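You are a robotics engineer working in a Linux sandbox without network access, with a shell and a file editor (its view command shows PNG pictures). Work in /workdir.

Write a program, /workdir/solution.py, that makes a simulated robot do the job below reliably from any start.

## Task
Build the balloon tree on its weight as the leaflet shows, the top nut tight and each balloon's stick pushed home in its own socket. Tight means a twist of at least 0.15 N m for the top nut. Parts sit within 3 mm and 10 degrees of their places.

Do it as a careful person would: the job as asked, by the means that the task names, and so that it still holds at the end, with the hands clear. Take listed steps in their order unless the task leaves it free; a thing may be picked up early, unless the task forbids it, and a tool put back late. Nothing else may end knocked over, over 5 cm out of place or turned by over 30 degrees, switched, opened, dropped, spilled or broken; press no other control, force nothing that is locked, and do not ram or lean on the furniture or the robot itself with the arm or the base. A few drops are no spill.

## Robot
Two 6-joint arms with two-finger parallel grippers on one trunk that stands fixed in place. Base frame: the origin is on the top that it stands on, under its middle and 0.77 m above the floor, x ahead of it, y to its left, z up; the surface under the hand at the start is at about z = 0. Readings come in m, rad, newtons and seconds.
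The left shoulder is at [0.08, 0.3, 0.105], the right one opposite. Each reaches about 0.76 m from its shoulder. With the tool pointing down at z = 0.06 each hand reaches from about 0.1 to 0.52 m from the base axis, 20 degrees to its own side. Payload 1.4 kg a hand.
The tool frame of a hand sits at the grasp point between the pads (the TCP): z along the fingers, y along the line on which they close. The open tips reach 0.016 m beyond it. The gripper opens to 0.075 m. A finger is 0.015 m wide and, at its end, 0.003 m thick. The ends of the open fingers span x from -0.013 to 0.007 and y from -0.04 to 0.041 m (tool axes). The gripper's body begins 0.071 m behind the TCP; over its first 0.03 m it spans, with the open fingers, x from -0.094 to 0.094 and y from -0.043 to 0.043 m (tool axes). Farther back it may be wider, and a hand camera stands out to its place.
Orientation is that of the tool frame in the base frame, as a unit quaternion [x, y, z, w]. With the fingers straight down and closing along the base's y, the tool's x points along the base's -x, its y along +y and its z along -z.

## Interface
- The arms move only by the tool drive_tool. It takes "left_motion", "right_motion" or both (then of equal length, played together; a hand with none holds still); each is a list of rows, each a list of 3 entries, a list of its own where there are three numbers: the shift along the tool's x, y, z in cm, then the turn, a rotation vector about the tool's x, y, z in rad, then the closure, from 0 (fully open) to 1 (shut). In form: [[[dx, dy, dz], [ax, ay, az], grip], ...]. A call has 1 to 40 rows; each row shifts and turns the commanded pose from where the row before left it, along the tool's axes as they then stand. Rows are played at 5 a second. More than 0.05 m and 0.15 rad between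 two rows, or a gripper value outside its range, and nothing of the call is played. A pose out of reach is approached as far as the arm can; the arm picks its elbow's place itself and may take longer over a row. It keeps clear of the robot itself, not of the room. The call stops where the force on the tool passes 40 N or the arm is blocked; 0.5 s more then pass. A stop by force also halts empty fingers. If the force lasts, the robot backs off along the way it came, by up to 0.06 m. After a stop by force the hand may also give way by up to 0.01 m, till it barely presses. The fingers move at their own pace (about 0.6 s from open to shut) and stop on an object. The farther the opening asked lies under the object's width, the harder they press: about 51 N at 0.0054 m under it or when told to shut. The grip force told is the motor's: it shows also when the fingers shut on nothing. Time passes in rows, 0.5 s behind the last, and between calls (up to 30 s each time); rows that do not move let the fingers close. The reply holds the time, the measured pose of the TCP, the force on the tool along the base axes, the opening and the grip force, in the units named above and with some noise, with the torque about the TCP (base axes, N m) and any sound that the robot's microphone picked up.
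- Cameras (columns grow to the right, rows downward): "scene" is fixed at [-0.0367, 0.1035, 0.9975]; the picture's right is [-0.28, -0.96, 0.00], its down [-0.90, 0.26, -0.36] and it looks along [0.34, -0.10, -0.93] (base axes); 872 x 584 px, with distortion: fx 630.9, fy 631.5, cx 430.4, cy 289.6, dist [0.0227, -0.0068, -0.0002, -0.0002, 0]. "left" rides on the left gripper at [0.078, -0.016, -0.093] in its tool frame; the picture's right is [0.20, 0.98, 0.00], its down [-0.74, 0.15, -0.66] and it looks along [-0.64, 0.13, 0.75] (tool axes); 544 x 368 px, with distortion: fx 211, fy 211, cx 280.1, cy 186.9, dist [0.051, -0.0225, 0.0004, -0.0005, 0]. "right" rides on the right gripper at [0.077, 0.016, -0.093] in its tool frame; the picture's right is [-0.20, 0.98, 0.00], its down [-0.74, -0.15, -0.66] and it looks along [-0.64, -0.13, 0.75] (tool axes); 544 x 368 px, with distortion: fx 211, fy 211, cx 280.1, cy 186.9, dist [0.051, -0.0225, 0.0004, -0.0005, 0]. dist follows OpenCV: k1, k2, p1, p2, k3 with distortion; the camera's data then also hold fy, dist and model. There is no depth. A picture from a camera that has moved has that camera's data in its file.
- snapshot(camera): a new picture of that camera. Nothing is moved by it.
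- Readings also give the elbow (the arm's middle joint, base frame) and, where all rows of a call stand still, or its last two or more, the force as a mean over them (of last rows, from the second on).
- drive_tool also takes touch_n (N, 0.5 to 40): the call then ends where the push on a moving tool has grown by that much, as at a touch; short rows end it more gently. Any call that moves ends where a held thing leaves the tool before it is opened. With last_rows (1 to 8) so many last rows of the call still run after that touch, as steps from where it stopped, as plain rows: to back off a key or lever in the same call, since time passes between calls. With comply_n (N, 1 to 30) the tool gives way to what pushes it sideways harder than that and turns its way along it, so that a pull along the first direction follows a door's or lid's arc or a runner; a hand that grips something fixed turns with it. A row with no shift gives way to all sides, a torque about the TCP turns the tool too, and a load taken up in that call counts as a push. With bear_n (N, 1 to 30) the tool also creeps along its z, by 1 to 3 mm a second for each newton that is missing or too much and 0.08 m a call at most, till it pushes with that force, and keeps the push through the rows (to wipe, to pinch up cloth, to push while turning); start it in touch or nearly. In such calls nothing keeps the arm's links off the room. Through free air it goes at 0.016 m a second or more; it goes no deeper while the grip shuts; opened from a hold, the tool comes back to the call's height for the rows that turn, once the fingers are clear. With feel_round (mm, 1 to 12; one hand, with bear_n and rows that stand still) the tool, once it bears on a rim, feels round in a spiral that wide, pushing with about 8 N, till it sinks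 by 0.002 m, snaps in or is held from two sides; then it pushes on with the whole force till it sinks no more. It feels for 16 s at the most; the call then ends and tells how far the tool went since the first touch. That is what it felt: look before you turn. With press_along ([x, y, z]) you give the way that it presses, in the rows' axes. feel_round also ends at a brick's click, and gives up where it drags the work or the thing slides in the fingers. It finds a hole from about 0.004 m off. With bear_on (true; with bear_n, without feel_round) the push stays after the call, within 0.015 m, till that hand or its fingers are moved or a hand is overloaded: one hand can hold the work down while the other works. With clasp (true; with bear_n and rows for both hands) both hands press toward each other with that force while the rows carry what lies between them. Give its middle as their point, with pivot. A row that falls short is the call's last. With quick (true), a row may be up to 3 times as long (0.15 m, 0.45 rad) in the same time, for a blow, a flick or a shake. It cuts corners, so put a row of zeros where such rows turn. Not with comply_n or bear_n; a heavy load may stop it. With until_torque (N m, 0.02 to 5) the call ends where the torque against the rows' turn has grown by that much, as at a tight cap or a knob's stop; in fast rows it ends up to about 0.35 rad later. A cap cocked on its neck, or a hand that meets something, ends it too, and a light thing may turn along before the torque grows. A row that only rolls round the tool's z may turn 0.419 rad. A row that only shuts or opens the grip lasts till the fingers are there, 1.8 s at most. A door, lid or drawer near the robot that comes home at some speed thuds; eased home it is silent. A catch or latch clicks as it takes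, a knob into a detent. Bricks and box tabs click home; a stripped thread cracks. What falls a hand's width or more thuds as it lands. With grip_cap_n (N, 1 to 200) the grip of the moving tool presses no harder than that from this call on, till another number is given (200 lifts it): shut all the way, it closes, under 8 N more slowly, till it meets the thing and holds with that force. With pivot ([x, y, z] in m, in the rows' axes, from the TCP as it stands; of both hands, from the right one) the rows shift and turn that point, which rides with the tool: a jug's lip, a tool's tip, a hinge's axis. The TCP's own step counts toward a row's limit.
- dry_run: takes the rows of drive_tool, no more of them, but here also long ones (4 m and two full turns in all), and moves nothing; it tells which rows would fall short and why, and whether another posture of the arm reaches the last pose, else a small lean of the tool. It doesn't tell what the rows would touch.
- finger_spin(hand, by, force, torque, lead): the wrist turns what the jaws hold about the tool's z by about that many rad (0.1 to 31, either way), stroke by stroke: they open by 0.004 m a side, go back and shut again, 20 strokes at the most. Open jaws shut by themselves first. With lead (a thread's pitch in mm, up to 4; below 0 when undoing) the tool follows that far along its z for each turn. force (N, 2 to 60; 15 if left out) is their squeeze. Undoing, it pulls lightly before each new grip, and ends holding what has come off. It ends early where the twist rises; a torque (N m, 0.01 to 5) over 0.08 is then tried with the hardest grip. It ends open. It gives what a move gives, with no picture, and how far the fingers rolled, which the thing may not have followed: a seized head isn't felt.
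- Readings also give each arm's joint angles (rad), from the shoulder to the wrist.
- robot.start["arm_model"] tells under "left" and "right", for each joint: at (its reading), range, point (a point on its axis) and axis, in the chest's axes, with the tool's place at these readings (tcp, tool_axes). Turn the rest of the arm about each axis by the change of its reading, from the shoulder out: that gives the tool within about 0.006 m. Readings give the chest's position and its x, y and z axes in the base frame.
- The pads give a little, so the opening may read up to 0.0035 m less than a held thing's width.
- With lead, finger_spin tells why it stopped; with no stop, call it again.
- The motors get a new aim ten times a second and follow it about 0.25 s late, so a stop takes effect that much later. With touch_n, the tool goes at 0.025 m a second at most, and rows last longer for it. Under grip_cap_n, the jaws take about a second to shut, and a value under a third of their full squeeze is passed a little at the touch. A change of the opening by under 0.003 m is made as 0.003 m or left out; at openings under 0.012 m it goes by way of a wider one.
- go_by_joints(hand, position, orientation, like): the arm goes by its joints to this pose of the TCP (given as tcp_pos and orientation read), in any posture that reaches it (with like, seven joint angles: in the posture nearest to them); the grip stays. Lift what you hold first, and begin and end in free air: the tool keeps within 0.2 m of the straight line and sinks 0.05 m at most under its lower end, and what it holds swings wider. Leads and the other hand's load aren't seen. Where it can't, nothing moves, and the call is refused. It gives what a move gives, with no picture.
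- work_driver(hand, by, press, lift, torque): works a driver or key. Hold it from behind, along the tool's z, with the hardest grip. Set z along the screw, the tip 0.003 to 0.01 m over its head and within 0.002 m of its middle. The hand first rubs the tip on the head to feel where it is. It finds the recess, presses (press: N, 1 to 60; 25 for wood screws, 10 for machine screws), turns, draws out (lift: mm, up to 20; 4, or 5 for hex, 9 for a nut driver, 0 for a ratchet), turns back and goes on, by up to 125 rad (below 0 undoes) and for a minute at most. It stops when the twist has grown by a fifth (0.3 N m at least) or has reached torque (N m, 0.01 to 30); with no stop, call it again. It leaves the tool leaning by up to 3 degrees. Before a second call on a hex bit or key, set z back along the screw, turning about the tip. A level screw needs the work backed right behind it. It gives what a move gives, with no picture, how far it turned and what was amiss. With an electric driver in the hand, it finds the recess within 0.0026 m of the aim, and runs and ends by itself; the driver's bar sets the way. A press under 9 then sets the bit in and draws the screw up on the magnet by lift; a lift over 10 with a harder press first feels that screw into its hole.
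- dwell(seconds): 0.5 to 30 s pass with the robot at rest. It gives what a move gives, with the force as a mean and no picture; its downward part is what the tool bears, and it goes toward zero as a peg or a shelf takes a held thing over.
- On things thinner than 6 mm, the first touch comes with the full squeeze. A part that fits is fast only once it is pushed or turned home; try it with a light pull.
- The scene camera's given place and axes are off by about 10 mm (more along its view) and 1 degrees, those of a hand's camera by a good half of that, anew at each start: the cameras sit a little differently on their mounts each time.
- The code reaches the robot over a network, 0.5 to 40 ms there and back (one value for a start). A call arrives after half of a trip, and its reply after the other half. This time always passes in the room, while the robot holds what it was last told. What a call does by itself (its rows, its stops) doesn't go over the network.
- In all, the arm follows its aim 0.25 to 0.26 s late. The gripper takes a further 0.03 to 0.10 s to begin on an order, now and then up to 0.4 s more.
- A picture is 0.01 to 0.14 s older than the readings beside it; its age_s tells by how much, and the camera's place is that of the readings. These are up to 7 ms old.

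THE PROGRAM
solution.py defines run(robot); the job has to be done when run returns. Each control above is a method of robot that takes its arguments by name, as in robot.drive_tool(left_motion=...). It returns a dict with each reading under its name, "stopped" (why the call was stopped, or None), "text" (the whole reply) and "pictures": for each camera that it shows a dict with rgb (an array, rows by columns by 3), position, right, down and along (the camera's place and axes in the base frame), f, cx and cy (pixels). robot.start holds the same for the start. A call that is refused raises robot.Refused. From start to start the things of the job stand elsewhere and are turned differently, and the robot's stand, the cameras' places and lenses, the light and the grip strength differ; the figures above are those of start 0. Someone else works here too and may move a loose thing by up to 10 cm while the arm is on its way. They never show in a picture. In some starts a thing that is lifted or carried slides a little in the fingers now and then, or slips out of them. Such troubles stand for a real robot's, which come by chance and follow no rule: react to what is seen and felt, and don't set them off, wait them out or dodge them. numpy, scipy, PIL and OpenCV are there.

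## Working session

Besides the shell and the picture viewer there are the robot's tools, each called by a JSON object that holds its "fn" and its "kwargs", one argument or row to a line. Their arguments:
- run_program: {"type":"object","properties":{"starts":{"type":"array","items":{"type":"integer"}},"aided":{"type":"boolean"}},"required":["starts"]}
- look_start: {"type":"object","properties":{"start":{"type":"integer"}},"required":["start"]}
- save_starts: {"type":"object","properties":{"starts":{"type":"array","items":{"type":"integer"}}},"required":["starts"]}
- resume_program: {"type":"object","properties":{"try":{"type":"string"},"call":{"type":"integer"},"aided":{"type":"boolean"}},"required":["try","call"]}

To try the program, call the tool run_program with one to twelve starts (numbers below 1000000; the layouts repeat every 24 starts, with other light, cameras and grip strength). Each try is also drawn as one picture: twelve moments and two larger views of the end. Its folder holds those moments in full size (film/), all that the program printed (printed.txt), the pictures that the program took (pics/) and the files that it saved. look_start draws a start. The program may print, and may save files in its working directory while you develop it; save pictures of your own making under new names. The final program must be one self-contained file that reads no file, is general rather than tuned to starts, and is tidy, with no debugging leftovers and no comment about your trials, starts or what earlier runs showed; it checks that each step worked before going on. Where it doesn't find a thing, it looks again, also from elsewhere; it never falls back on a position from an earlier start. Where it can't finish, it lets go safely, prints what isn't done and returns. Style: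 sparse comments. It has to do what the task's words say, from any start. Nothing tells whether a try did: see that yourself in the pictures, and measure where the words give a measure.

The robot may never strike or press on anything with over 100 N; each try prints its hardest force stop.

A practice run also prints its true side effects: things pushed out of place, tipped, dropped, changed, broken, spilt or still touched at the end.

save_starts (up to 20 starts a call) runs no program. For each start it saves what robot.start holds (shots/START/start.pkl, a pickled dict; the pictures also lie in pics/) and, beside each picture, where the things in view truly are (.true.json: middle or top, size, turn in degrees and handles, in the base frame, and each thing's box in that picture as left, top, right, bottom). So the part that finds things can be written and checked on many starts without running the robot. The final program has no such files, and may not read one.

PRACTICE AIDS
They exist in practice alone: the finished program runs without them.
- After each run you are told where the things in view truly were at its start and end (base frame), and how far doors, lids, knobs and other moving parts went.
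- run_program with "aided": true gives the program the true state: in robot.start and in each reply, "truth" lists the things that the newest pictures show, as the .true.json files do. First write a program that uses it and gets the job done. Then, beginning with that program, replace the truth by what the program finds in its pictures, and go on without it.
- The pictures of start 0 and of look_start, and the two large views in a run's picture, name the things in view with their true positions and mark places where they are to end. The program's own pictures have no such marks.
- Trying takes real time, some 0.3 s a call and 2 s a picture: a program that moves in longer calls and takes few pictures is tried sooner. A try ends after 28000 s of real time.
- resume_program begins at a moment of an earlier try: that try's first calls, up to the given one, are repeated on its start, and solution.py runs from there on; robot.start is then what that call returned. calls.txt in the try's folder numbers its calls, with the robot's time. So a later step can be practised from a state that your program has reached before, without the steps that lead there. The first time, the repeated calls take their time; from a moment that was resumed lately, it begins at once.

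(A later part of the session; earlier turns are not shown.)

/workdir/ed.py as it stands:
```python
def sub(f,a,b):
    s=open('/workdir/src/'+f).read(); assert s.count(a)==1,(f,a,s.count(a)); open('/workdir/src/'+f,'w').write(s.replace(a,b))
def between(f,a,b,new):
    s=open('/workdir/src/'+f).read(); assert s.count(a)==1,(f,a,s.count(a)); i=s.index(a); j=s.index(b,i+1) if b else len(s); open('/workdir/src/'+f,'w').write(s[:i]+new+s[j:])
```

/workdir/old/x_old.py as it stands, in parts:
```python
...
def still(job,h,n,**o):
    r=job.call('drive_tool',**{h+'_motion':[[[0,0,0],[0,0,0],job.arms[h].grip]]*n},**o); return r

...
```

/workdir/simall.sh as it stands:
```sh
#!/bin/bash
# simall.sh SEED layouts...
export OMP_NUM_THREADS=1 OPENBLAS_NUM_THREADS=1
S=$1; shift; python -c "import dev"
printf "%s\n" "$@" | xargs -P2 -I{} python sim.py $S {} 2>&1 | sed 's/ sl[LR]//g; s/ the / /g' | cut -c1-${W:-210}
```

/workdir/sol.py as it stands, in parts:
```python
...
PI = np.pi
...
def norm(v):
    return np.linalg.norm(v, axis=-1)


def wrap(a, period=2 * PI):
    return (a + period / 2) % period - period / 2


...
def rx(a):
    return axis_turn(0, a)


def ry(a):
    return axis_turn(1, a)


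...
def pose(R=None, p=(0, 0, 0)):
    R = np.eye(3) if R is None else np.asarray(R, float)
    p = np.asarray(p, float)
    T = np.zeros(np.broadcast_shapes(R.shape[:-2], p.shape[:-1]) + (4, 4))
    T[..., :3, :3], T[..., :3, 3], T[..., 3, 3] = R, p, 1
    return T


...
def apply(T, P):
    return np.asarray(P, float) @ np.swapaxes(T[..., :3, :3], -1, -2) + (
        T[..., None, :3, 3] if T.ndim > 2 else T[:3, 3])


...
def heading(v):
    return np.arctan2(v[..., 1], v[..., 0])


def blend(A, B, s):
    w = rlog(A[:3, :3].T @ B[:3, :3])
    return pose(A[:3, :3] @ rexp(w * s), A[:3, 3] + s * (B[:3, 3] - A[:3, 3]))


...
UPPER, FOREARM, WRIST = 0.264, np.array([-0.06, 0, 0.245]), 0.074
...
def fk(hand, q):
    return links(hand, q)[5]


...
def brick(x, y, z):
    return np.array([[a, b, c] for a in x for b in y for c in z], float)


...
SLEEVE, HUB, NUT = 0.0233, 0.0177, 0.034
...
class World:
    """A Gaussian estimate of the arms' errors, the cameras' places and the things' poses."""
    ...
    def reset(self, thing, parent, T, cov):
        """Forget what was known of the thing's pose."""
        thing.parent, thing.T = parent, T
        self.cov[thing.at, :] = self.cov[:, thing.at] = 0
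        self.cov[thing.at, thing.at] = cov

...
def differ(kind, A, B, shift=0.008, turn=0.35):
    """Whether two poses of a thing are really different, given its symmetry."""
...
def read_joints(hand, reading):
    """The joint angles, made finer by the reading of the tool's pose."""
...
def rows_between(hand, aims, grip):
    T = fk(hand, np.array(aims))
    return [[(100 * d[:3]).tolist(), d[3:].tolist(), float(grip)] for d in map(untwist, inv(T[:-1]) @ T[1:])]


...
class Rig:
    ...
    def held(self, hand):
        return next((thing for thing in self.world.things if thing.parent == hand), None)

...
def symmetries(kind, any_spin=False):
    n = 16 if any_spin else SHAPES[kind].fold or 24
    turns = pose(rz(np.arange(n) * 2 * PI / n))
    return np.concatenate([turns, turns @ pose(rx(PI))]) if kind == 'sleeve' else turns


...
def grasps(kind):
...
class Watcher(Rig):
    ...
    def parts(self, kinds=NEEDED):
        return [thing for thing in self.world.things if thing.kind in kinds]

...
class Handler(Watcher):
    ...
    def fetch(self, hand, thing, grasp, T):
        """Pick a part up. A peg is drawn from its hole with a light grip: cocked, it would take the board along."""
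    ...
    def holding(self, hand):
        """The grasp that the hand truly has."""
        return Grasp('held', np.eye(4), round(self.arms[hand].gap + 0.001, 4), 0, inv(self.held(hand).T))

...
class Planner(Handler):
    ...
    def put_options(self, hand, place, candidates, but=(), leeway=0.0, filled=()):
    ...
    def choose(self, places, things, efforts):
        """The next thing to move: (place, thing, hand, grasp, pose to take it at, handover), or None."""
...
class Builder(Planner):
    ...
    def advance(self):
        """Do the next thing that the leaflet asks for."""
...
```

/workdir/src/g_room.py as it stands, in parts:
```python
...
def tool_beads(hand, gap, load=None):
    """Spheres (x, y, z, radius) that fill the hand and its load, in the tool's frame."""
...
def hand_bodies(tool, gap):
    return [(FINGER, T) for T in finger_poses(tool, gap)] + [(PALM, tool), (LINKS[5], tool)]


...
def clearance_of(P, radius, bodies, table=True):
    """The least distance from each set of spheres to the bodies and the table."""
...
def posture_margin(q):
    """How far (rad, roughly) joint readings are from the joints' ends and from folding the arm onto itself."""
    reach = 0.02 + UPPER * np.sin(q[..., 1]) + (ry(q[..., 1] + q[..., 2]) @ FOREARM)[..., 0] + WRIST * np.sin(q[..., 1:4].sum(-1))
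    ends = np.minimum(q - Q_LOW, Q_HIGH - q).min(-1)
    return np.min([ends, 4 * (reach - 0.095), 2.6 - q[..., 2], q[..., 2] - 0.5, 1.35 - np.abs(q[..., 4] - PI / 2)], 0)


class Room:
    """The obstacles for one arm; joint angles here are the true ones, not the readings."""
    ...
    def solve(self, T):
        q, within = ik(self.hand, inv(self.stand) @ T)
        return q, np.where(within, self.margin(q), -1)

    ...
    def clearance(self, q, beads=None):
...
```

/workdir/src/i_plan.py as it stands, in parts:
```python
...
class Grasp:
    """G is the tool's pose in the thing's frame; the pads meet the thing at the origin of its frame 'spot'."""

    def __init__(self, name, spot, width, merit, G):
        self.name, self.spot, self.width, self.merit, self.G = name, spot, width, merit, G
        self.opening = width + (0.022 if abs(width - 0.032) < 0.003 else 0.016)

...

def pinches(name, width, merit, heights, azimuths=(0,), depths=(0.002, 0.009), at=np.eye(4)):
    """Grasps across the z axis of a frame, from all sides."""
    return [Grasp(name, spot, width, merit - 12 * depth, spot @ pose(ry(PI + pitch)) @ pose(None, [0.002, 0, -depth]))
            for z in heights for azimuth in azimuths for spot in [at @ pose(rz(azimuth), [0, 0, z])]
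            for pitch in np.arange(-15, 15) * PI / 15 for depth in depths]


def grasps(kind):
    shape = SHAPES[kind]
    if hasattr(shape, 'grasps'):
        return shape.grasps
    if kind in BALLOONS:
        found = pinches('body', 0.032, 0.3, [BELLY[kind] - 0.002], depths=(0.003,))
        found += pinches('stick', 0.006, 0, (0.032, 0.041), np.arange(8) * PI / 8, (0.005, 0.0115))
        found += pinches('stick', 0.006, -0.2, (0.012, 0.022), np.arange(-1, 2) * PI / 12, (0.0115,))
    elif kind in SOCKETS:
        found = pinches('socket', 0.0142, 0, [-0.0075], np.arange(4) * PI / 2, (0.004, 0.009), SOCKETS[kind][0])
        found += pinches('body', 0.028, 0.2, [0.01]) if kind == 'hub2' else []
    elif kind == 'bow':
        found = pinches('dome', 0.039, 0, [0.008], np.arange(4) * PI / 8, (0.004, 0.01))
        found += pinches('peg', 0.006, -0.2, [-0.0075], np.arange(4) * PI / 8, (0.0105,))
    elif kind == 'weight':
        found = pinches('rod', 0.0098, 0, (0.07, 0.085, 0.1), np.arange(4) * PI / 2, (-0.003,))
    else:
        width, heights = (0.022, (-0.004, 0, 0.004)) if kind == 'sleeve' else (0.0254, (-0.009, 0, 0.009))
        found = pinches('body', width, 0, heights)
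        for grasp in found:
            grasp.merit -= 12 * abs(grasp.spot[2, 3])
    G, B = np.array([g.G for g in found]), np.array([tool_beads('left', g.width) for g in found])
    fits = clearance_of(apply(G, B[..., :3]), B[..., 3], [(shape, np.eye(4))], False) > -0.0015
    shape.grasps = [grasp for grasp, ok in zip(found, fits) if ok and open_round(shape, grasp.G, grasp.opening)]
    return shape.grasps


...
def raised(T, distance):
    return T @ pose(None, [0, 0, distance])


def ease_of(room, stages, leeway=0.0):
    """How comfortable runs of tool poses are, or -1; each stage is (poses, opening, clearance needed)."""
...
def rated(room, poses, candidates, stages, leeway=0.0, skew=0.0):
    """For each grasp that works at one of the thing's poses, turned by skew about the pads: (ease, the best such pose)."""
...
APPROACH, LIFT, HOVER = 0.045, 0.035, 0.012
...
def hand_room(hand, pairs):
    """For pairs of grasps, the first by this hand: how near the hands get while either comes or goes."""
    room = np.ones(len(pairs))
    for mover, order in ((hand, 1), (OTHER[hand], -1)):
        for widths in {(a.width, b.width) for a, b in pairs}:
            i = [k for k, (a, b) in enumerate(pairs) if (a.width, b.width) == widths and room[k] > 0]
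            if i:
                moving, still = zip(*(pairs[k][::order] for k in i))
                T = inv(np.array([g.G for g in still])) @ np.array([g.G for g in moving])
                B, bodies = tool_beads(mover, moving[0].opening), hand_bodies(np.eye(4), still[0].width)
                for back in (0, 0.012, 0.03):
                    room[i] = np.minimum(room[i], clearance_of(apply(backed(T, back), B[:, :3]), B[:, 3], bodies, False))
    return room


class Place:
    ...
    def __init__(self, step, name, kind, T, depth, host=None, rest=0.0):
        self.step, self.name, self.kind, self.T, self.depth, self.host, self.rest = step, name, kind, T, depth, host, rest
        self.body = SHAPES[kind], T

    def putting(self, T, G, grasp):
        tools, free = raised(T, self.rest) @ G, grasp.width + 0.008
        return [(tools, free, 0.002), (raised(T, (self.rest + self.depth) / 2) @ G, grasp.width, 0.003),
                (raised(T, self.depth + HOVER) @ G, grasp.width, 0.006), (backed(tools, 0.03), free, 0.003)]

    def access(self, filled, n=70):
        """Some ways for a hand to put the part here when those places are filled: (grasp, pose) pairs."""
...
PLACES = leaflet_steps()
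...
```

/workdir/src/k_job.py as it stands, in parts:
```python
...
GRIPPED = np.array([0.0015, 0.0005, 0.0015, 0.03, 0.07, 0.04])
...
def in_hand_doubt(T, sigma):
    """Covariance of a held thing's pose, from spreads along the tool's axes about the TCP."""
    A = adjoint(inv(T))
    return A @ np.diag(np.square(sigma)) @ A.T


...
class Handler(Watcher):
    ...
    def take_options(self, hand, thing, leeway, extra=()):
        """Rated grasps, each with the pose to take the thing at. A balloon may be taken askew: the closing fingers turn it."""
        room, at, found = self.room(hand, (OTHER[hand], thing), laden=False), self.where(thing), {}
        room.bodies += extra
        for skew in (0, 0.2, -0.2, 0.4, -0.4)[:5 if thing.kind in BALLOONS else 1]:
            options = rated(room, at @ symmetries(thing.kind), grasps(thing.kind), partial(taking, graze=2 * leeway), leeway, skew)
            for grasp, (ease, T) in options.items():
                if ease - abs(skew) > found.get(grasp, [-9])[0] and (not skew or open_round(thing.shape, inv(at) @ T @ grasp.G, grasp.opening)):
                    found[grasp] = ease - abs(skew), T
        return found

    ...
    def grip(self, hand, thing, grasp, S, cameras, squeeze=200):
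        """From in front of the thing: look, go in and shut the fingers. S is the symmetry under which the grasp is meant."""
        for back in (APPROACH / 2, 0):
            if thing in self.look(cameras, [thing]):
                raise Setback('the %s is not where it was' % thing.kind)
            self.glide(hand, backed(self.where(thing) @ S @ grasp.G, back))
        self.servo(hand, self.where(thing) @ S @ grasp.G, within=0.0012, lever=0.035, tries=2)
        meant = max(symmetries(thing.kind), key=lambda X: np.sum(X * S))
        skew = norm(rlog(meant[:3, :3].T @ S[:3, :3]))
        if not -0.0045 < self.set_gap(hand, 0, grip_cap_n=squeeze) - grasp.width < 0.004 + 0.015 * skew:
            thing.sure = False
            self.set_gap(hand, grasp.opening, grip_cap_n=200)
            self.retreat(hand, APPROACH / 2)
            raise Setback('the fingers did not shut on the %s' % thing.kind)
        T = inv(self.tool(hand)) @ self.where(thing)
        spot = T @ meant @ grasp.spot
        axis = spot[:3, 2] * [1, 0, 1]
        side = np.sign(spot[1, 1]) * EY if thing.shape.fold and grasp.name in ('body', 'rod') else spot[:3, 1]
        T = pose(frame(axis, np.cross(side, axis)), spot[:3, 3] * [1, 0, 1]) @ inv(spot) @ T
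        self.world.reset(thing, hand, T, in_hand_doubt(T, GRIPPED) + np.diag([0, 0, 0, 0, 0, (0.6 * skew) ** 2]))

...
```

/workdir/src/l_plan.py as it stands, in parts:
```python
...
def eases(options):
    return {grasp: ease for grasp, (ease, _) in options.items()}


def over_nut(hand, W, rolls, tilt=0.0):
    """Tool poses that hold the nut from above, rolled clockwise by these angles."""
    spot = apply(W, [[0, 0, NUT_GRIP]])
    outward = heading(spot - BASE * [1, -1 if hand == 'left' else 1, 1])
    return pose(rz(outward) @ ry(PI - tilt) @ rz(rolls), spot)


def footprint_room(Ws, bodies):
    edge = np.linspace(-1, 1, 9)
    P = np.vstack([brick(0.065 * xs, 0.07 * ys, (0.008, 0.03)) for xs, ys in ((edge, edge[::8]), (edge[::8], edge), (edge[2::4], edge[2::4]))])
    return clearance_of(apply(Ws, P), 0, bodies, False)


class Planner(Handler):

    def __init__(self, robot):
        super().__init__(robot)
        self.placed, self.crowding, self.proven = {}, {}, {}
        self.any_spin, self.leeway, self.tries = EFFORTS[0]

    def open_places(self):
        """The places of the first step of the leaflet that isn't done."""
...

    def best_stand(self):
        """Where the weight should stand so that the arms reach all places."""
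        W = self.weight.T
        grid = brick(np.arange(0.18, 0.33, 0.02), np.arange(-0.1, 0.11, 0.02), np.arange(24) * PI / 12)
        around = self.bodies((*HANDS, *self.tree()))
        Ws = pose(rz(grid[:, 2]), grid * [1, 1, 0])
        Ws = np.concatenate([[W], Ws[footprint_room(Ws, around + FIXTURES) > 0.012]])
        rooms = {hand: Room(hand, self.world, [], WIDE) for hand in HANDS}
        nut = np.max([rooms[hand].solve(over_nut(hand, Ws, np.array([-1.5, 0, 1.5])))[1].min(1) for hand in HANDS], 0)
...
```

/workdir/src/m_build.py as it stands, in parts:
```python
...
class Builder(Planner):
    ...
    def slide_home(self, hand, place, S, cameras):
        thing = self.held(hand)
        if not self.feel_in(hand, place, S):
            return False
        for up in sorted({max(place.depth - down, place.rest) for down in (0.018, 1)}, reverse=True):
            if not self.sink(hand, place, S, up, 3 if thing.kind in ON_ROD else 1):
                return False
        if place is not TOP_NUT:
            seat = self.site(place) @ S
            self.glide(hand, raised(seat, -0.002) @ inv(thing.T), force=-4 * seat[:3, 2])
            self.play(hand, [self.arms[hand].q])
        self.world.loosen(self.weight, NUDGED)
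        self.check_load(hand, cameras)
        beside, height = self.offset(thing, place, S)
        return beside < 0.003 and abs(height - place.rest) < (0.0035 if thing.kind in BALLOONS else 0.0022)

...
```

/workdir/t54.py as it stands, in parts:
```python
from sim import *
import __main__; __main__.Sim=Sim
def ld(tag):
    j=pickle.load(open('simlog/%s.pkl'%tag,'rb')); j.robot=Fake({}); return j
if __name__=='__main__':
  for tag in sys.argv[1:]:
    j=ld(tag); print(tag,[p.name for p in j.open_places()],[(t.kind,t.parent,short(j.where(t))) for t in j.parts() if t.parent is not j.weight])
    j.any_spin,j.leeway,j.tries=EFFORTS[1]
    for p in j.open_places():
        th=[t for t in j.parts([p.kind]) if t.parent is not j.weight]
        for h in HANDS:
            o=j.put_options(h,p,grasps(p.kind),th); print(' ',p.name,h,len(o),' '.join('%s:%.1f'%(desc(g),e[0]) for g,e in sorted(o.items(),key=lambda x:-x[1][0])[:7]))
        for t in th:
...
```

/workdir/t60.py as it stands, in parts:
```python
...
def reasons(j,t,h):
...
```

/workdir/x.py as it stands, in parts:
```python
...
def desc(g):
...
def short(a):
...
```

```bash
cd /workdir && export OMP_NUM_THREADS=1 OPENBLAS_NUM_THREADS=1 && python - <<'E'
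from ed import *
sub('i_plan.py',"""        found += pinches('body', 0.028, 0.2, [0.01]) if kind == 'hub2' else []
""","""        found += pinches('body', 0.028, 0.2, [0.01]) if kind == 'hub2' else []
        found += pinches('faces', HUB, -0.2, [0], depths=(0.004, 0.009), at=pose(rx(PI / 2), [0, 0, HUB / 2]))
""")
sub('k_job.py',"('body', 'rod')","('body', 'rod', 'faces')")
between('l_plan.py','    def best_stand(self):',None,'''    def putting_ease(self, place, filled, pairs, W):
        """How well a hand gets to the place, by one of these ways, if the weight stands at W."""
        gone = self.parts({other.kind for other in PLACES if other.step <= place.step})
        bodies, found = tree_bodies(W, filled) + self.bodies((*HANDS, *self.tree(), *gone)), [0, 0]
        for width in {grasp.width for grasp, _ in pairs}:
            group = [pair for pair in pairs if pair[0].width == width]
            stages = place.putting(W @ np.array([T for _, T in group]), np.array([grasp.G for grasp, _ in group]), group[0][0])
            for hand in HANDS:
                found += list(ease_of(Room(hand, self.world, bodies, WIDE), stages))
        return np.mean(sorted(found)[-2:])

    def taking_ease(self, thing, W):
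        """How well a hand gets to a loose part when its turn comes, if the weight stands at W."""
        step = max(place.step for place in PLACES if place.kind == thing.kind)
        tree = tree_bodies(W, [place for place in PLACES if place.step < step + (thing.kind in BALLOONS)])
        self.ignored = self.tree() + self.parts()
        options = [ease for hand in HANDS for ease in eases(self.take_options(hand, thing, 0.001, tree)).values()]
        self.ignored = []
        return min(len(options), 8) / 8

    def best_stand(self):
        """Where the weight should stand so that the arms reach all places, and all loose parts."""
        W = self.weight.T
        grid = brick(np.arange(0.18, 0.33, 0.02), np.arange(-0.1, 0.11, 0.02), np.arange(24) * PI / 12)
        around = self.bodies((*HANDS, *self.tree()))
        Ws = pose(rz(grid[:, 2]), grid * [1, 1, 0])
        Ws = np.concatenate([[W], Ws[footprint_room(Ws, around + FIXTURES) > 0.012]])
        rooms = {hand: Room(hand, self.world, [], WIDE) for hand in HANDS}
        nut = np.max([rooms[hand].solve(over_nut(hand, Ws, np.array([-1.5, 0, 1.5])))[1].min(1) for hand in HANDS], 0)
        turn = np.abs(wrap(heading(Ws[:, :3, 0]) - heading(W[:3, 0])))
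        worth = 4 * np.minimum(nut - 0.06, 0) - 0.06 * turn - 0.2 * norm(Ws[:, :3, 3] - W[:3, 3])
        near = [t for t in self.parts() if t.parent is None and t.T[2, 2] < 0.95 and abs(t.T[1, 3]) < 0.25]
        rough, cases = worth.copy(), []
        for thing in near:
            rough -= 4 * np.maximum(0.2 - norm(Ws[:, :2, 3] - thing.T[:2, 3]), 0)
        for k, place in enumerate(PLACES[::-1]):
            earlier = [other for other in PLACES if other.step < place.step]
            mates = [other for other in PLACES if other.step == place.step and other is not place]
            variants = ((earlier + mates, 0), (earlier, 0.5))[:1 + (place.step > 6)]
            cases.append([(place, filled, place.access(filled), toll) for filled, toll in variants])
            alive, gain = np.argsort(-rough)[:max(900 >> k // 2, 120)], -1
            for _, _, pairs, toll in filter(lambda case: case[2], cases[-1]):
                tools = np.array([[raised(T, up) @ grasp.G for up in (0, place.depth + HOVER)] for grasp, T in pairs])
                margins = np.hstack([room.solve(Ws[alive, None, None] @ tools)[1].min(2) for room in rooms.values()])
                gain = np.maximum(gain, np.clip(np.sort(margins, 1)[:, -4:].mean(1) - 0.1, -0.2, 0.2) * (1 - toll) - 0.05 * toll)
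            rough[np.setdiff1d(np.arange(len(Ws)), alive)] = -99
            rough[alive] += gain + 3 * np.minimum(gain - 0.05, 0)
        best = []
        for k in [0, *np.argsort(-rough)[:120]]:
            room = footprint_room(np.array([blend(W, Ws[k], s) for s in np.linspace(0, 1, 12)]), around)
            fresh = all(differ('weight', Ws[k], Ws[other], 0.025, 0.3) for _, other, _ in best)
            if len(best) < 12 and fresh and room.min() > min(room[0] - 0.002, 0.008):
                each = [max(self.putting_ease(*case[:3], Ws[k]) * (1 - case[3]) for case in variants) for variants in cases]
                takes = sum(0.5 * np.sqrt(self.taking_ease(thing, Ws[k])) for thing in near)
                best.append((worth[k] + min(each) + np.mean(each) + takes + 0.05 * (k == 0), k, each))
        self.debug = best, Ws, nut
        return Ws[max(best)[1]]
''')
sub('l_plan.py','class Planner(Handler):','''def tree_bodies(W, filled):
    return [(SHAPES['weight'], W)] + [(shape, W @ T) for shape, T in (place.body for place in filled)]


class Planner(Handler):''')
E
grep -n "def differ" -A8 src/*.py | cut -d- -f3- ; time ./simall.sh 0 5 7 17 13 4 12; head -12 simlog/13_0.txt | cut -c1-200
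```

```text
src/f_find.py:47:def differ(kind, A, B, shift=0.008, turn=0.35):
    """Whether two poses of a thing are really different, given its symmetry."""
    D, fold = inv(A) @ B, SHAPES[kind].fold
    if kind == 'sleeve' and D[2, 2] < 0:
        D = D @ pose(rx(PI))
    spin = abs(wrap(heading(swing(D[:3, 2], EZ) @ D[:3, 0]), 2 * PI / fold)) if fold else 0
    return norm(apply(D, heart_of(kind)) - heart_of(kind)) > shift or max(angle(D[:3, 2], EZ), spin) > turn


5  [300  60  -15 boR huR huR nuL puL stL SETBACK SETBACK | no way was found to bring right purple heart in /  cpu22
7  [220 -20  150 boR huR h huL h nuL stL h puL h h puL teR piL piL h teR |  cpu33
17  [260 -20  -30 boR huR SETBACK SETBACK | no way was found to bring two-socket hub in /  cpu16
13  [280 -40  0 SETBACK DOWN:sleeve z13 h boR huR huR h nuL puR h puR h stR piR teL h piR h teL | no way was found to bring lower sleeve or bow in /  cpu39
4  [300  80  -15 boR huR huL nuR puL h puL DOWN:teal z36 h stR h h teL h piR h piR h h teL |  cpu40
12  [280 -40  -30 boR huR huR nuR puL stL h h puR piR teL h piR h h teL |  cpu44
stand_weight  #0 t0
  best_stand  -> [280 -40   0] yaw 0 from [362  -1   0] yaw -37, [0.75 0.53 0.86 0.77 0.91 0.89 0.7  0.7  0.66 0.91 0.91 0.84 0.9 ] #0 t0 cpu10
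  take left weight rod/a48/z70 [362  -1   0] #0 t0
    grip left weight rod/a48/z70 [0 0 0] (left) 200 -> gap8.8 F[ 0 -1  0] #4 t0 
choose (<lower sleeve> <bow>) (bow sleeve sleeve) ((False 0 14) (False 0.001 40)) -> (<lower sleeve> sleeve right body/a48/z4 [ 475 -264   12] None) #7 t0 
take right sleeve body/a48/z4 [ 475 -264   12] 200 #7 t0
  grip right sleeve body/a48/z4 [0 0 0] (right) 200 -> gap21.0 F[0 0 0] #11 t0 
fetched block 0/0.00 board 0/0.00
choose (<lower sleeve> <bow>) (sleeve) ((False 0 14) (False 0.001 40)) -> None effort #12 t0 
choose (<lower sleeve> <bow>) (sleeve) ((True 0 14) (True 0.002 40)) -> None spin effort #12 t0 
recover  #12 t0
  set_down right #12 t0
real	1m58.605s
user	3m15.298s
sys	0m2.021s
```

```bash
cd /workdir && export OMP_NUM_THREADS=1 OPENBLAS_NUM_THREADS=1 && cat > t61.py <<'E'
from t60 import *
j=Sim(13,0); j.world.reset(j.weight,None,pose(None,[.28,-.04,0]),np.zeros((6,6))); j.tag='x'; j.stood=True
j.advance(); h=[h for h in HANDS if j.held(h)][0]; t=j.held(h); print(t.kind,t.T.round(4),j.holding(h).width,j.arms[h].gap)
print(j.put_options(h,PLACES[0],[j.holding(h)],(t,),.003))
j=ld('17_0'); t=j.parts(['hub2'])[0]; print(t.T.round(2),{g.name for g in grasps('hub2')})
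room=j.room('right',('left',t),laden=False)
for g in grasps('hub2'):
  for T in t.T@symmetries('hub2'):
    if (T@g.G)[2,2]<-.7:
        q,m=room.solve(T@g.G); 
        if m>-.3: print(desc(g),q.round(2),m.round(2),room.clearance(q,tool_beads('right',g.opening)).round(4))
j=ld('5_0'); t=[t for t in j.parts(['purple']) if not t.parent][0]; print(reasons(j,t,'left'))
j.ignored=j.parts(('pink','teal')); j.ignored=[o for o in j.ignored if not o.parent]; print(reasons(j,t,'left'))
j.ignored=j.tree(); print(reasons(j,t,'left'))
j.ignored=[j.block]; print(reasons(j,t,'left'))
E
python t61.py 2>&1 | cut -c1-220 | head -50
```

```text
sleeve [[ 0.3346 -0.5795  0.7431  0.0009]
 [ 0.866   0.5     0.      0.    ]
 [-0.3716  0.6435  0.6692  0.0117]
 [ 0.      0.      0.      1.    ]] 0.022 0.020999999999999998
{}
[[ 0.87  0.   -0.48  0.22]
 [-0.48  0.   -0.87 -0.33]
 [ 0.    1.    0.    0.01]
 [ 0.    0.    0.    1.  ]] {'body', 'faces', 'socket'}
stick/a96/z32 m0.02 c0 -3.8 c -3.8 ; stick/a96/z32 m0.00 c0 -5.5 c -5.5 ; stick/a-84/z41 m0.16 c0 -1.0 c -7.0 ; stick/a-84/z32 m0.18 c0 -2.1 c -7.8
stick/a96/z32 m0.02 c0 -3.8 c -3.8 ; stick/a96/z32 m0.00 c0 -5.5 c -5.5 ; stick/a-84/z41 m0.16 c0 -1.0 c -7.0 ; stick/a-84/z32 m0.18 c0 -2.1 c -7.8
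stick/a84/z41 m0.15 c0 2.8 c -2.6 ; stick/a72/z41 m0.27 c0 3.4 c -2.7 ; stick/a72/z32 m0.24 c0 2.3 c -2.8 ; stick/a84/z32 m0.13 c0 -3.0 c -3.0
stick/a-84/z32 m0.18 c0 -2.1 c -2.1 ; stick/a96/z32 m0.02 c0 -3.8 c -3.8 ; stick/a96/z32 m0.00 c0 -5.5 c -5.5 ; stick/a-84/z41 m0.16 c0 -1.0 c -7.0
```

```bash
cd /workdir && export OMP_NUM_THREADS=1 OPENBLAS_NUM_THREADS=1 && cat > t61.py <<'E'
from t60 import *
j=Sim(13,0); j.world.reset(j.weight,None,pose(None,[.28,-.04,0]),np.zeros((6,6))); j.tag='x'; j.stood=True
p,t,h,g,T,ho=j.choose(PLACES[:2],j.parts(['sleeve','bow']),EFFORTS[:1]); print(desc(g),g.G.round(4),j.put_options(h,p,[g],(t,)))
j.fetch(h,t,g,T); print(j.holding(h).G.round(4), j.put_options(h,p,[g],(t,)),j.put_options(h,p,[j.holding(h)],(t,)))
sh=SHAPES['hub2']
for off in (0,.002,.004):
  for g in pinches('faces', HUB, -0.2, [0], depths=(0.004, 0.009,.012), at=pose(rx(PI / 2), [0, 0, HUB / 2])):
    if abs(g.G[1,2])>.9 and g.G[1,2]>0:
        G=g.G@pose(None,[off,0,0]); print(off,desc(g),[clearance_of(apply(G,B[:,:3]),B[:,3],[(sh,np.eye(4))],False).round(4) for B in (tool_beads('left',g.width),tool_beads('left',g.opening),tool_beads('left',g.width+.008))])
E
python t61.py 2>&1 | cut -c1-220 | sed 's/np.float64//g' | head -70 | awk 'NR<16 || NR%3==0'
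```

```text
body/a48/z4 [[-0.6691  0.      0.7431 -0.008 ]
 [ 0.      1.      0.      0.    ]
 [-0.7431  0.     -0.6691  0.0085]
 [ 0.      0.      0.      1.    ]] {<sol.Grasp object at 0x7fee78ee4d50>: ((0.5836610062086045), array([[ 1.    ,  0.    ,  0.    ,  0.28  ],
       [ 0.    ,  1.    ,  0.    , -0.04  ],
       [ 0.    ,  0.    ,  1.    ,  0.0467],
       [ 0.    ,  0.    ,  0.    ,  1.    ]]))}
[[ 0.3346  0.866  -0.3716  0.004 ]
 [-0.5795  0.5     0.6435 -0.007 ]
 [ 0.7431  0.      0.6692 -0.0085]
 [ 0.      0.      0.      1.    ]] {<sol.Grasp object at 0x7fee78ee4d50>: ((0.5836610062086045), array([[ 1.    ,  0.    ,  0.    ,  0.28  ],
       [ 0.    ,  1.    ,  0.    , -0.04  ],
       [ 0.    ,  0.    ,  1.    ,  0.0467],
       [ 0.    ,  0.    ,  0.    ,  1.    ]]))} {}
0 faces/a24/z9 [(-0.0), (0.008), (0.004)]
0 faces/a11/z9 [(-0.0), (0.008), (0.004)]
0 faces/a0/z9 [(-0.0), (0.0073), (0.004)]
0 faces/a-11/z9 [(-0.0), (0.0035), (0.0023)]
0 faces/a-24/z9 [(-0.0039), (0.0022), (-0.0011)]
0.002 faces/a24/z9 [(-0.0), (0.008), (0.004)]
0.002 faces/a11/z9 [(-0.0), (0.008), (0.004)]
0.002 faces/a0/z9 [(-0.0), (0.0079), (0.004)]
0.002 faces/a-11/z9 [(-0.0), (0.0047), (0.0034)]
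0.002 faces/a-24/z9 [(-0.0029), (0.0015), (-0.0011)]
0.004 faces/a24/z9 [(-0.0), (0.008), (0.004)]
0.004 faces/a11/z9 [(-0.0), (0.008), (0.004)]
0.004 faces/a0/z9 [(-0.0), (0.008), (0.004)]
0.004 faces/a-11/z9 [(-0.0), (0.0062), (0.004)]
0.004 faces/a-24/z9 [(-0.0016), (0.0016), (-0.0001)]
```

```bash
cd /workdir && export OMP_NUM_THREADS=1 OPENBLAS_NUM_THREADS=1 && python - <<'E'
from ed import *
sub('i_plan.py',"pinches('faces', HUB, -0.2, [0], depths=(0.004, 0.009), at=pose(rx(PI / 2), [0, 0, HUB / 2]))","pinches('faces', HUB, -0.2, [0], (0, PI), (0.005, 0.01), pose(rx(PI / 2), [0, 0, HUB / 2]))")
sub('k_job.py',"""        self.world.reset(thing, hand, T, in_hand_doubt(T, GRIPPED) +""","""        if thing.kind == 'sleeve' and T[2, 2] > 0:
            T = T @ pose(rx(PI))
        self.world.reset(thing, hand, T, in_hand_doubt(T, GRIPPED) +""")
E
cat > exp3.py <<'E'
from x import *
import re
def run(robot):
    h='right'; q0=read_joints(h,robot.start); w=World(robot.start); room=Room(h,w,[],.03); r=np.random.default_rng(1); n=0
    q=r.uniform([-.5,-.9,2.45,.3,.7,-1.9],[.8,.9,3.0,1.45,2.4,1.9],(60000,6)); T=fk(h,q)
    reach=0.02+UPPER*np.sin(q[:,1])+(ry(q[:,1]+q[:,2])@FOREARM)[...,0]+WRIST*np.sin(q[:,1:4].sum(-1))
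    ok=(T[:,2,3]>.01)&(T[:,2,3]<.05)&(T[:,2,2]<-.8)&(reach>.07)&(reach<.15); q,reach=q[ok],reach[ok]; c=room.clearance(q); q,reach,c=q[c>-.01],reach[c>-.01],c[c>-.01]
    for k in sorted(range(40),key=lambda k:q[k,2]):
        mid=q[k].copy(); mid[1:3]-=[.2,.3]
        aims=[q0,*np.linspace(q0,mid,10)[1:],*np.linspace(mid,q[k],6)[1:]]
        t=robot.dry_run(right_motion=rows_between(h,aims,0.5))['text']
        print('q3 %.2f reach %.3f c %.3f'%(q[k,2],reach[k],c[k]),t[:200] if k==0 else t[:60])
E
python -c "import dev"; cat solution.py
```

```text
import sys; sys.path.insert(0,'/workdir')
from exp3 import run
```

{"fn": "run_program", "kwargs": {
  "starts": [0],
  "aided": true
}}

```text
start 0: the program ran to its end; ended at 2 s after 40 calls; force stops 0; side effects: none; picture: runs/037_start0/film.png
truly, at the start (base frame, m): balloon weight middle [0.358, -0.004, 0.064], turned 22.0 degrees; pegged bow middle [0.281, -0.364, 0.018], turned -58.0 degrees; spacer sleeve middle [0.231, -0.2, 0.03], turned -76.0 degrees; four-socket hub middle [0.381, -0.173, 0.032], turned -88.0 degrees; spacer sleeve middle [0.426, -0.311, 0.011], turned -8.0 degrees; two-socket hub middle [0.233, -0.148, 0.031], turned 161.0 degrees; pink heart balloon middle [0.266, 0.308, 0.073], turned -86.0 degrees; pink heart balloon middle [0.351, 0.169, 0.073], turned -86.0 degrees; teal round balloon middle [0.198, 0.267, 0.076], turned -86.0 degrees; teal round balloon middle [0.445, 0.217, 0.034], turned 135.0 degrees; purple heart balloon middle [0.206, 0.159, 0.073], turned -86.0 degrees; purple heart balloon middle [0.341, 0.278, 0.073], turned -86.0 degrees; gold star balloon middle [0.412, 0.316, 0.07], turned -85.0 degrees; top nut middle [0.32, -0.419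, 0.013], turned -88.0 degrees; balloon block middle [0.31, 0.238, 0.011], turned -86.0 degrees; hub board middle [0.307, -0.212, 0.009], turned -88.0 degrees
truly, at the end (base frame, m): balloon weight middle [0.358, -0.004, 0.064], turned 22.0 degrees; pegged bow middle [0.281, -0.364, 0.018], turned -58.0 degrees; spacer sleeve middle [0.231, -0.2, 0.03], turned -76.0 degrees; four-socket hub middle [0.381, -0.173, 0.032], turned -88.0 degrees; spacer sleeve middle [0.426, -0.311, 0.011], turned -8.0 degrees; two-socket hub middle [0.233, -0.148, 0.031], turned 161.0 degrees; pink heart balloon middle [0.266, 0.308, 0.073], turned -86.0 degrees; pink heart balloon middle [0.351, 0.169, 0.073], turned -86.0 degrees; teal round balloon middle [0.198, 0.267, 0.076], turned -86.0 degrees; teal round balloon middle [0.445, 0.217, 0.034], turned 135.0 degrees; purple heart balloon middle [0.206, 0.159, 0.073], turned -86.0 degrees; purple heart balloon middle [0.341, 0.278, 0.073], turned -86.0 degrees; gold star balloon middle [0.412, 0.316, 0.07], turned -85.0 degrees; top nut middle [0.32, -0.419, 0.013], turned -88.0 degrees; balloon block middle [0.31, 0.238, 0.011], turned -86.0 degrees; hub board middle [0.307, -0.212, 0.009], turned -88.0 degrees
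009 right hand would fall short: row 13, 14 (row 13: the arm wou
q3 2.54 reach 0.134 c -0.008 every row is in reach
q3 2.56 reach 0.148 c 0.007 every row is in reach
q3 2.59 reach 0.148 c 0.025 every row is in reach
q3 2.60 reach 0.147 c -0.009 right hand would fall short: row 14 (row 14: the arm would m
q3 2.61 reach 0.145 c 0.018 every row is in reach
q3 2.61 reach 0.114 c -0.009 right hand would fall short: row 13, 14 (row 13: the arm wou
q3 2.62 reach 0.137 c 0.006 every row is in reach
q3 2.63 reach 0.135 c 0.003 every row is in reach
q3 2.63 reach 0.149 c -0.007 right hand would fall short: row 14 (row 14: the arm would m
q3 2.63 reach 0.137 c -0.003 right hand would fall short: row 14 (row 14: the arm would m
q3 2.65 reach 0.124 c 0.009 every row is in reach
q3 2.66 reach 0.127 c 0.024 every row is in reach
q3 2.66 reach 0.125 c -0.002 right hand would fall short: row 14 (row 14: the arm would m
q3 2.66 reach 0.115 c 0.002 every row is in reach
q3 2.66 reach 0.119 c -0.006 right hand would fall short: row 14 (row 14: the arm would m
q3 2.67 reach 0.148 c 0.010 every row is in reach
q3 2.67 reach 0.127 c -0.006 right hand would fall short: row 14 (row 14: the arm would m
q3 2.68 reach 0.138 c 0.014 every row is in reach
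q3 2.69 reach 0.104 c 0.006 every row is in reach
q3 2.70 reach 0.136 c 0.009 every row is in reach
q3 2.72 reach 0.145 c -0.001 every row is in reach
q3 2.73 reach 0.116 c 0.019 every row is in reach
q3 2.74 reach 0.103 c -0.002 right hand would fall short: row 14 (row 14: the arm would m
q3 2.75 reach 0.123 c 0.003 every row is in reach
q3 2.75 reach 0.107 c 0.005 every row is in reach
q3 2.75 reach 0.095 c -0.002 right hand would fall short: row 14 (row 14: the arm would m
q3 2.75 reach 0.128 c 0.023 every row is in reach
q3 2.77 reach 0.126 c 0.015 every row is in reach
q3 2.78 reach 0.136 c 0.004 every row is in reach
q3 2.78 reach 0.091 c -0.007 every row is in reach
q3 2.79 reach 0.094 c -0.003 right hand would fall short: row 13, 14 (row 13: the arm wou
q3 2.79 reach 0.113 c 0.003 every row is in reach
q3 2.81 reach 0.105 c -0.001 every row is in reach
q3 2.82 reach 0.100 c -0.000 every row is in reach
q3 2.82 reach 0.123 c -0.006 every row is in reach
q3 2.84 reach 0.113 c 0.002 every row is in reach
q3 2.85 reach 0.088 c -0.009 right hand would fall short: row 13, 14 (row 13: the arm wou
q3 2.85 reach 0.100 c 0.003 right hand would fall short: row 14 (row 14: the arm would m
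q3 2.87 reach 0.114 c 0.007 every row is in reach
```

```bash
cd /workdir && python - <<'E'
from ed import *
sub('g_room.py','2.6 - q[..., 2]','2.85 - q[..., 2]')
E
printf "from x import *\ndef run(robot): full(robot)\n" > exp3.py
time ./simall.sh 0 $(seq 0 15) $(seq 17 23) | sed 's/|  cpu.*//'
```

```text
1  [243  37  21 h boL huR huR nuR puL h puR h stR teL h piR h teL h piR 
0  [180   0  15 h boL huR! huR h nuL puR h puR h stR h piR h teL h piR h h teL 
2  [220 -20  -0 boR huR huR h nuL puR stL h puR piR teL h piR h teL 
3  [280 -20  180 boR huL huR nuR puR h puR stL teR piL piL h teR 
5  [280  60  -30 boR huR huL nuL puL stL SETBACK SETBACK | no way was found to bring right purple heart in /  cpu23
4  [300  80  -15 boR huR huL nuR puL h puL DOWN:teal z41 h stR h h teL h piR h piR h h teL 
6  [240 -20  15 boR huR huR nuL puL h puR h stR teL piR h piR h h teL 
7  [220 -20  180 boR huL huR h nuL puR h puR h stR teR piL piL h teR 
8  [260 -20  -0 boR huR huR nuR puR stL h puR piR h teL h piR h teL 
9  [260 -60  -30 boR huR huR nuR puL stL h puR piR piR teL h h teL 
10  [180   0  15 boR huR huR nuR h puR h stR h puR piR teL piR h h teL 
11  [220 -40  -0 h h boR huR huR nuL puR stL h puL h piR piR teL h teL 
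12  [260 -40  -30 boR huR huR nuR puL stL h h puR piR teL piR h h teL 
13  [240 -20  0 boR huR huR nuR puR h puR h stR piR teL h piR h teL 
14  [200 -20  150 boR huL huL nuL stL h puL h puR h teR piL h h piL h h teR 
15  [260 -40  -30 boR huR huR h nuL puL puL h stR piR teL piR h h teL 
18  [220 -20  -165 boR SETBACK SETBACK | four-socket hub does not go in /  cpu28
17  [240 -20  -0 boR huR h huL nuR puR stL h puR piR h teR h piR h teL 
19  [220 -40  -30 h h boR huR DOWN:teal z18 huL nuR puL h puL h stR piR piR teL h teL 
20  [240 -20  -15 boR huR huR nuR puR stL h h puL piR piR h teR h teL 
21  [306  58  -51 boR huL huR h nuL puL stL h puR teL piL h h teL h piR 
22  [280 -40  0 h h boR huL huR nuR stL puL h puR piR teL h teL h piR 
23  [258 -26  9 h boL huR huR h nuL puR h puL h stR piR teL h teL h piR 
real	8m17.894s
user	15m36.385s
sys	0m9.986s
```

```bash
cd /workdir && export OMP_NUM_THREADS=1 OPENBLAS_NUM_THREADS=1 && grep -n -m1 -B12 -A3 "does not go in" simlog/18_0.txt | cut -c1-220; cat > t61.py <<'E'
from t60 import *
j=Sim(5,0); j.best_stand(); best,Ws,nut=j.debug; t=[t for t in j.parts(['purple']) if t.T[2,2]<.9][0]
for w,k,each in best: print('%.2f'%w,short(Ws[k]),'%.0f'%np.degrees(heading(Ws[k][:3,0])),'%.2f %.2f'%(min(each),np.mean(each)),j.taking_ease(t,Ws[k]))
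j.ignored=j.tree(); print([len(j.take_options(h,t,l)) for l in (0,.001,.002) for h in HANDS],reasons(j,t,'left'))
j.ignored=j.tree()+j.parts(); print([len(j.take_options(h,t,l)) for l in (0,.001,.002) for h in HANDS],reasons(j,t,'left'))
print(j.block.T.round(3),t.T.round(3))
E
python t61.py
```

```text
37-    sink right <four-socket hub> [0 0 0] 0 3 -> True rel[ 0.1 -0.2 -1.2 -0.  -0.   0. ] gap13.2 F[ 1  0 -1] #60 t0 
38-  slide_home right <four-socket hub> [0 0 0] (left right) -> False rel[ 0.1 -0.2 -2.2 -0.  -0.   0. ] gap13.2 F[ 1  0 -1] #62 t0 
39-  line_up right <four-socket hub> [0 0 0] (left right) -> rel[ 0.1 -0.1 73.2 -0.  -0.   0. ] gap13.2 F[ 1  0 -1] #67 t0 
40-    feel_in True 0.1,-0.1,3.9 0.1,-0.2,0.7 0.1,-0.2,-2.4 0.1,-0.2,-5.6 gap13.2 F[ 1  0 -1] #70 t0
41-    sink right <four-socket hub> [0 0 0] 0.0513 3 -> True rel[ 0.1 -0.2 50.1 -0.  -0.   0. ] gap13.2 F[ 1  0 -1] #71 t0 
42-    sink right <four-socket hub> [0 0 0] 0 3 -> True rel[ 0.1 -0.2 -1.2 -0.  -0.   0. ] gap13.2 F[ 1  0 -1] #72 t0 
43-  slide_home right <four-socket hub> [0 0 0] (left right) -> False rel[ 0.1 -0.2 -2.2 -0.  -0.   0. ] gap13.2 F[ 1  0 -1] #74 t0 
44-  line_up right <four-socket hub> [0 0 0] (left right) -> rel[ 0.1 -0.1 73.2 -0.  -0.   0. ] gap13.2 F[ 1  0 -1] #79 t0 
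45-    feel_in True 0.1,-0.1,3.9 0.1,-0.2,0.7 0.1,-0.2,-2.4 0.1,-0.2,-5.6 gap13.2 F[ 1  0 -1] #82 t0
46-    sink right <four-socket hub> [0 0 0] 0.0513 3 -> True rel[ 0.1 -0.2 50.1 -0.  -0.   0. ] gap13.2 F[ 1  0 -1] #83 t0 
47-    sink right <four-socket hub> [0 0 0] 0 3 -> True rel[ 0.1 -0.2 -1.2 -0.  -0.   0. ] gap13.2 F[ 1  0 -1] #84 t0 
48-  slide_home right <four-socket hub> [0 0 0] (left right) -> False rel[ 0.1 -0.2 -2.2 -0.  -0.   0. ] gap13.2 F[ 1  0 -1] #86 t0 
49:  !! the four-socket hub does not go in (in put) #87 t0
50-recover  #87 t0
51-choose (<four-socket hub>) (hub4) ((False 0 14) (False 0.001 40)) -> (<four-socket hub> hub4 right held/a-28/z0 None None) #87 t0 
52-put right <four-socket hub> #87 t0
0.94 [338  57   0] 14 0.45 0.81 0.0
1.38 [280  60   0] -30 0.61 0.83 0.0
1.27 [320  80   0] 0 0.53 0.83 0.0
1.32 [300  60   0] 0 0.56 0.83 0.0
0.59 [300  60   0] 150 0.00 0.79 0.0
1.16 [280  40   0] 165 0.56 0.83 0.0
0.73 [320  80   0] 180 0.17 0.80 0.0
1.16 [320  60   0] -30 0.57 0.83 0.0
0.76 [300  60   0] 180 0.20 0.80 0.0
1.10 [300  60   0] 60 0.44 0.78 0.0
0.96 [300  20   0] 0 0.53 0.82 0.0
1.02 [300  60   0] -135 0.45 0.78 0.0
[0, 0, 0, 0, 1, 2] stick/a84/z41 m0.40 c0 2.8 c -2.6 ; stick/a72/z41 m0.36 c0 3.4 c -2.7 ; stick/a72/z32 m0.36 c0 2.3 c -2.8 ; stick/a84/z32 m0.38 c0 -3.0 c -3.0
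[0, 0, 0, 0, 1, 2] stick/a84/z41 m0.40 c0 2.8 c -2.6 ; stick/a72/z41 m0.36 c0 3.4 c -2.7 ; stick/a72/z32 m0.36 c0 2.3 c -2.8 ; stick/a84/z32 m0.38 c0 -3.0 c -3.0
[[-0.017  1.     0.     0.316]
 [-1.    -0.017  0.     0.294]
 [ 0.     0.     1.     0.   ]
 [ 0.     0.     0.     1.   ]] [[ 0.999 -0.004  0.035  0.174]
 [ 0.035  0.122 -0.992  0.223]
 [ 0.     0.993  0.122  0.003]
 [ 0.     0.     0.     1.   ]]
```

```bash
cd /workdir && export OMP_NUM_THREADS=1 OPENBLAS_NUM_THREADS=1 && python - <<'E'
from ed import *
between('i_plan.py','    def __init__(self, name, spot, width','def pinches','''    def __init__(self, name, spot, width, merit, G, slack=0.016):
        self.name, self.spot, self.width, self.merit, self.G, self.slack = name, spot, width, merit, G, slack
        self.opening = width + slack

    def turned(self, S):
        return Grasp(self.name, S @ self.spot, self.width, self.merit, S @ self.G, self.slack)

    def widened(self, more):
        return Grasp(self.name, self.spot, self.width, self.merit, self.G, self.slack + more)


''')
sub('i_plan.py',"found = pinches('body', 0.032, 0.3, [BELLY[kind] - 0.002], depths=(0.003,))","found = [grasp.widened(0.006) for grasp in pinches('body', 0.032, 0.3, [BELLY[kind] - 0.002], depths=(0.003,))]")
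sub('k_job.py',"""            options = rated(room, at @ symmetries(thing.kind), grasps(thing.kind), partial(taking, graze=2 * leeway), leeway, skew)
""","""            candidates = grasps(thing.kind) if skew or not leeway else [grasp.widened(-4 * leeway) for grasp in grasps(thing.kind)]
            options = rated(room, at @ symmetries(thing.kind), candidates, partial(taking, graze=2 * leeway), leeway, skew)
""")
sub('m_build.py',"abs(height - place.rest) < (0.0035","-0.004 < height - place.rest < (0.0035")
E
time ./simall.sh 0 5 18 | sed 's/|  cpu.*//';  ./simall.sh 1 0 2 3 4 5 7 9 12 13 15 17 18 19 21 | sed 's/|  cpu.*//'
```

```text
18  [220 -20  -165 boR huR huR nuR puL h stR h puR teR piL SETBACK DOWN:pink z30 h piL h h h h h SETBACK | no way was found to bring right teal balloon or right pink heart in / no way was found to bring right t
5  [300  60  0 boR huL huL nuL puL stL h h puR teL h piR h h h h h SETBACK DOWN:teal z28 piR h h h h h SETBACK | no way was found to bring left teal balloon or right pink heart in / no way was found to bring le
0  [240 -40  -0 h boL huR SETBACK SETBACK | no way was found to bring upper sleeve in /  cpu21
2  [260 -20  -30 boR huR huR h nuL puL h puR h stR piR teL piR h h h h h SETBACK DOWN:teal z31 h teL | no way was found to bring left teal balloon in /  cpu50
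3  [220 -20  150 boR huR huL nuR puL h puR h stR teR piL teR piL 
4  [300  80  -15 boR huR huL nuR puL h puL DOWN:teal z33 h stR h h h h h SETBACK DOWN:teal z29 h teL h piR h piR h SETBACK | no way was found to bring right teal balloon or left teal balloon or left pink heart 
5  [300  80  -15 boR huL huL nuL puL stL h h puR teL SETBACK DOWN:teal z30 h piR h piR h teL | no way was found to bring right teal balloon or left pink heart or right pink heart in /  cpu49
7  [200 -20  150 boR huL h huL h nuL stL h h puL h puR teR piL piL h teR 
9  [280 -60  -30 boR huR huR nuR puL stL h puR piR piR h teL h h h h h SETBACK DOWN:teal z30 h teL | no way was found to bring left teal balloon in /  cpu50
12  [280 -40  -30 boR huR huR nuR puL stL puR piR teL h piR h h h h h SETBACK DOWN:teal z30 h teL | no way was found to bring left teal balloon in /  cpu50
13  [240 -20  0 boR huR huR nuR puR h puR h stR piR teL h piR h teL 
15  [260 -60  -0 boR huR huR h nuL puL h puR stL h piR piR teL h h h h h SETBACK DOWN:teal z21 h h h h h SETBACK | no way was found to bring left teal balloon in /  cpu49
17  [240 -20  -0 boR huR h huL nuR puR h puR stL piR h teR h piR h teL 
18  [200 -40  -180 boR huR huR nuR puL h stR h puR h h teR piL h SETBACK DOWN:pink z30 h piL h SETBACK | no way was found to bring left teal balloon or right pink heart in / no way was found to bring left teal 
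19  [180 -20  -30 h h boR huR DOWN:teal z18 huL nuR puL h puL h stR piR piR h teL h teL 
21  [280  80  0 boR huR huR h nuL puR stL h puR teL h piR SETBACK DOWN:teal z31 h piR h teL | no way was found to bring right teal balloon or right pink heart in /  cpu39
real	0m52.497s
user	1m40.602s
sys	0m1.023s
```

```bash
cd /workdir && export OMP_NUM_THREADS=1 OPENBLAS_NUM_THREADS=1 && grep -m1 -B16 "^recover" simlog/9_1.txt | grep "choose" | cut -c1-220; grep -m1 -B8 "^recover" simlog/21_1.txt | cut -c1-220
```

```text
choose (<left teal balloon>) (teal) ((False 0 14) (False 0.001 40)) -> None effort #277 t0 
choose (<left teal balloon>) (teal) ((True 0 14) (True 0.002 40)) -> (<left teal balloon> teal right held/a-95/z0 None (stick/a-84/z41 [316  50 381])) spin #277 t0 
choose (<left teal balloon>) (teal) ((False 0 14) (False 0.001 40)) -> (<left teal balloon> teal left held/a83/z0 None (body/a131/z103 [439 -27 288])) #284 t0 
choose (<left teal balloon>) (teal) ((False 0 14) (False 0.001 40)) -> None effort #291 t0 
choose (<left teal balloon>) (teal) ((True 0 14) (True 0.002 40)) -> (<left teal balloon> teal right held/a-131/z0 None (stick/a-84/z41 [ 385 -121  325])) spin #291 t0 
choose (<left teal balloon>) (teal) ((False 0 14) (False 0.001 40)) -> (<left teal balloon> teal left held/a83/z0 None (body/a131/z103 [439 -27 288])) #297 t0 
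  slide_home right <left pink heart> [0 0 0] (left right) -> True rel[-0.1 -0.1 -2.  -0.   0.  -0. ] gap5.0 F[1 1 0] #248 t0 
  -> off [-0.  0.  0. -0. -0.  0.] TRUE   
choose (<right teal balloon> <right pink heart>) (pink teal) ((False 0 14) (False 0.001 40)) -> (<right teal balloon> teal right body/a59/z103 [196 320   4] (body/a59/z103 [ 410 -155  146])) #250 t0 
take right teal body/a59/z103 [196 320   4] 6 #250 t0
  grip right teal body/a59/z103 [0 0 0] (right) 6 -> gap31.0 F[1 1 0] #255 t0 
fetched block 0/0.00 board 0/0.00
choose (<right teal balloon> <right pink heart>) (teal) ((False 0 14) (False 0.001 40)) -> None effort #256 t0 
choose (<right teal balloon> <right pink heart>) (teal) ((True 0 14) (True 0.002 40)) -> None spin effort #256 t0 
recover  #256 t0
```

```bash
cd /workdir && export OMP_NUM_THREADS=1 OPENBLAS_NUM_THREADS=1 && python - <<'E'
from ed import *
sub('i_plan.py',"""                B, bodies = tool_beads(mover, moving[0].opening), hand_bodies(np.eye(4), still[0].width)
                for back in (0, 0.012, 0.03):
""","""                bodies = hand_bodies(np.eye(4), still[0].width)
                for gap, back in ((moving[0].width, 0), *((moving[0].opening, back) for back in (0, 0.012, 0.03))):
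                    B = tool_beads(mover, gap)
""")
E
./simall.sh 1 0 2 4 5 9 12 15 18 21 1 6 8 10 11 14 20 | sed 's/|  cpu.*//'
```

```text
0  [240 -40  -0 h boL huR SETBACK SETBACK | no way was found to bring upper sleeve in /  cpu22
2  [260 -20  -30 boR huR huR h nuL puL h puR stL piR teL piR h h teL 
4  [300  80  -15 boR huR huL nuR puL h puL DOWN:teal z33 h h stL h piR h piR h h teL h h teL 
5  [300  80  -15 boR huL huL nuL puL stL h h puR teL h piR h piR h h teL 
9  [280 -60  -30 boR huR huR nuR puL stL h h puR piR piR h teL h teR~ 
12  [280 -40  -30 boR huR huR nuR puL stL puR piR teL h piR h h teL 
15  [260 -60  -0 boR huR huR h nuL puL h puR stL h piR piR teL h h teL 
18  [200 -40  -180 boR huR huR nuR puL h stR h puR h h teR piL piL h h teR 
21  [280  80  0 boR huR huR h nuL puR stL h puR teL h piR h piR h h teL 
1  [243  37  21 h boL huR huR nuR puL h stR h puR teL h piR h piR h h teL 
6  [260 -20  -30 boR huR h huL nuL puL stL h h puR piR teL h piR h h teL 
8  [260 -20  0 boR huR huR nuR puR stL h puR piR h teL h piR h teL 
10  [180   0  15 boR huR huR nuR h puR h stR h puR piR teL piR h h teL 
11  [260 -40  -30 boR huR huL nuL puL h puL h h stL piR teL piR h h teL 
14  [200 -20  150 boR huL huL nuL stL h puL h puR h teR piL piL h teR 
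20  [220 -20  -15 boR huR huR nuR puR stL h h puL piR h teL h piR h teL 
```

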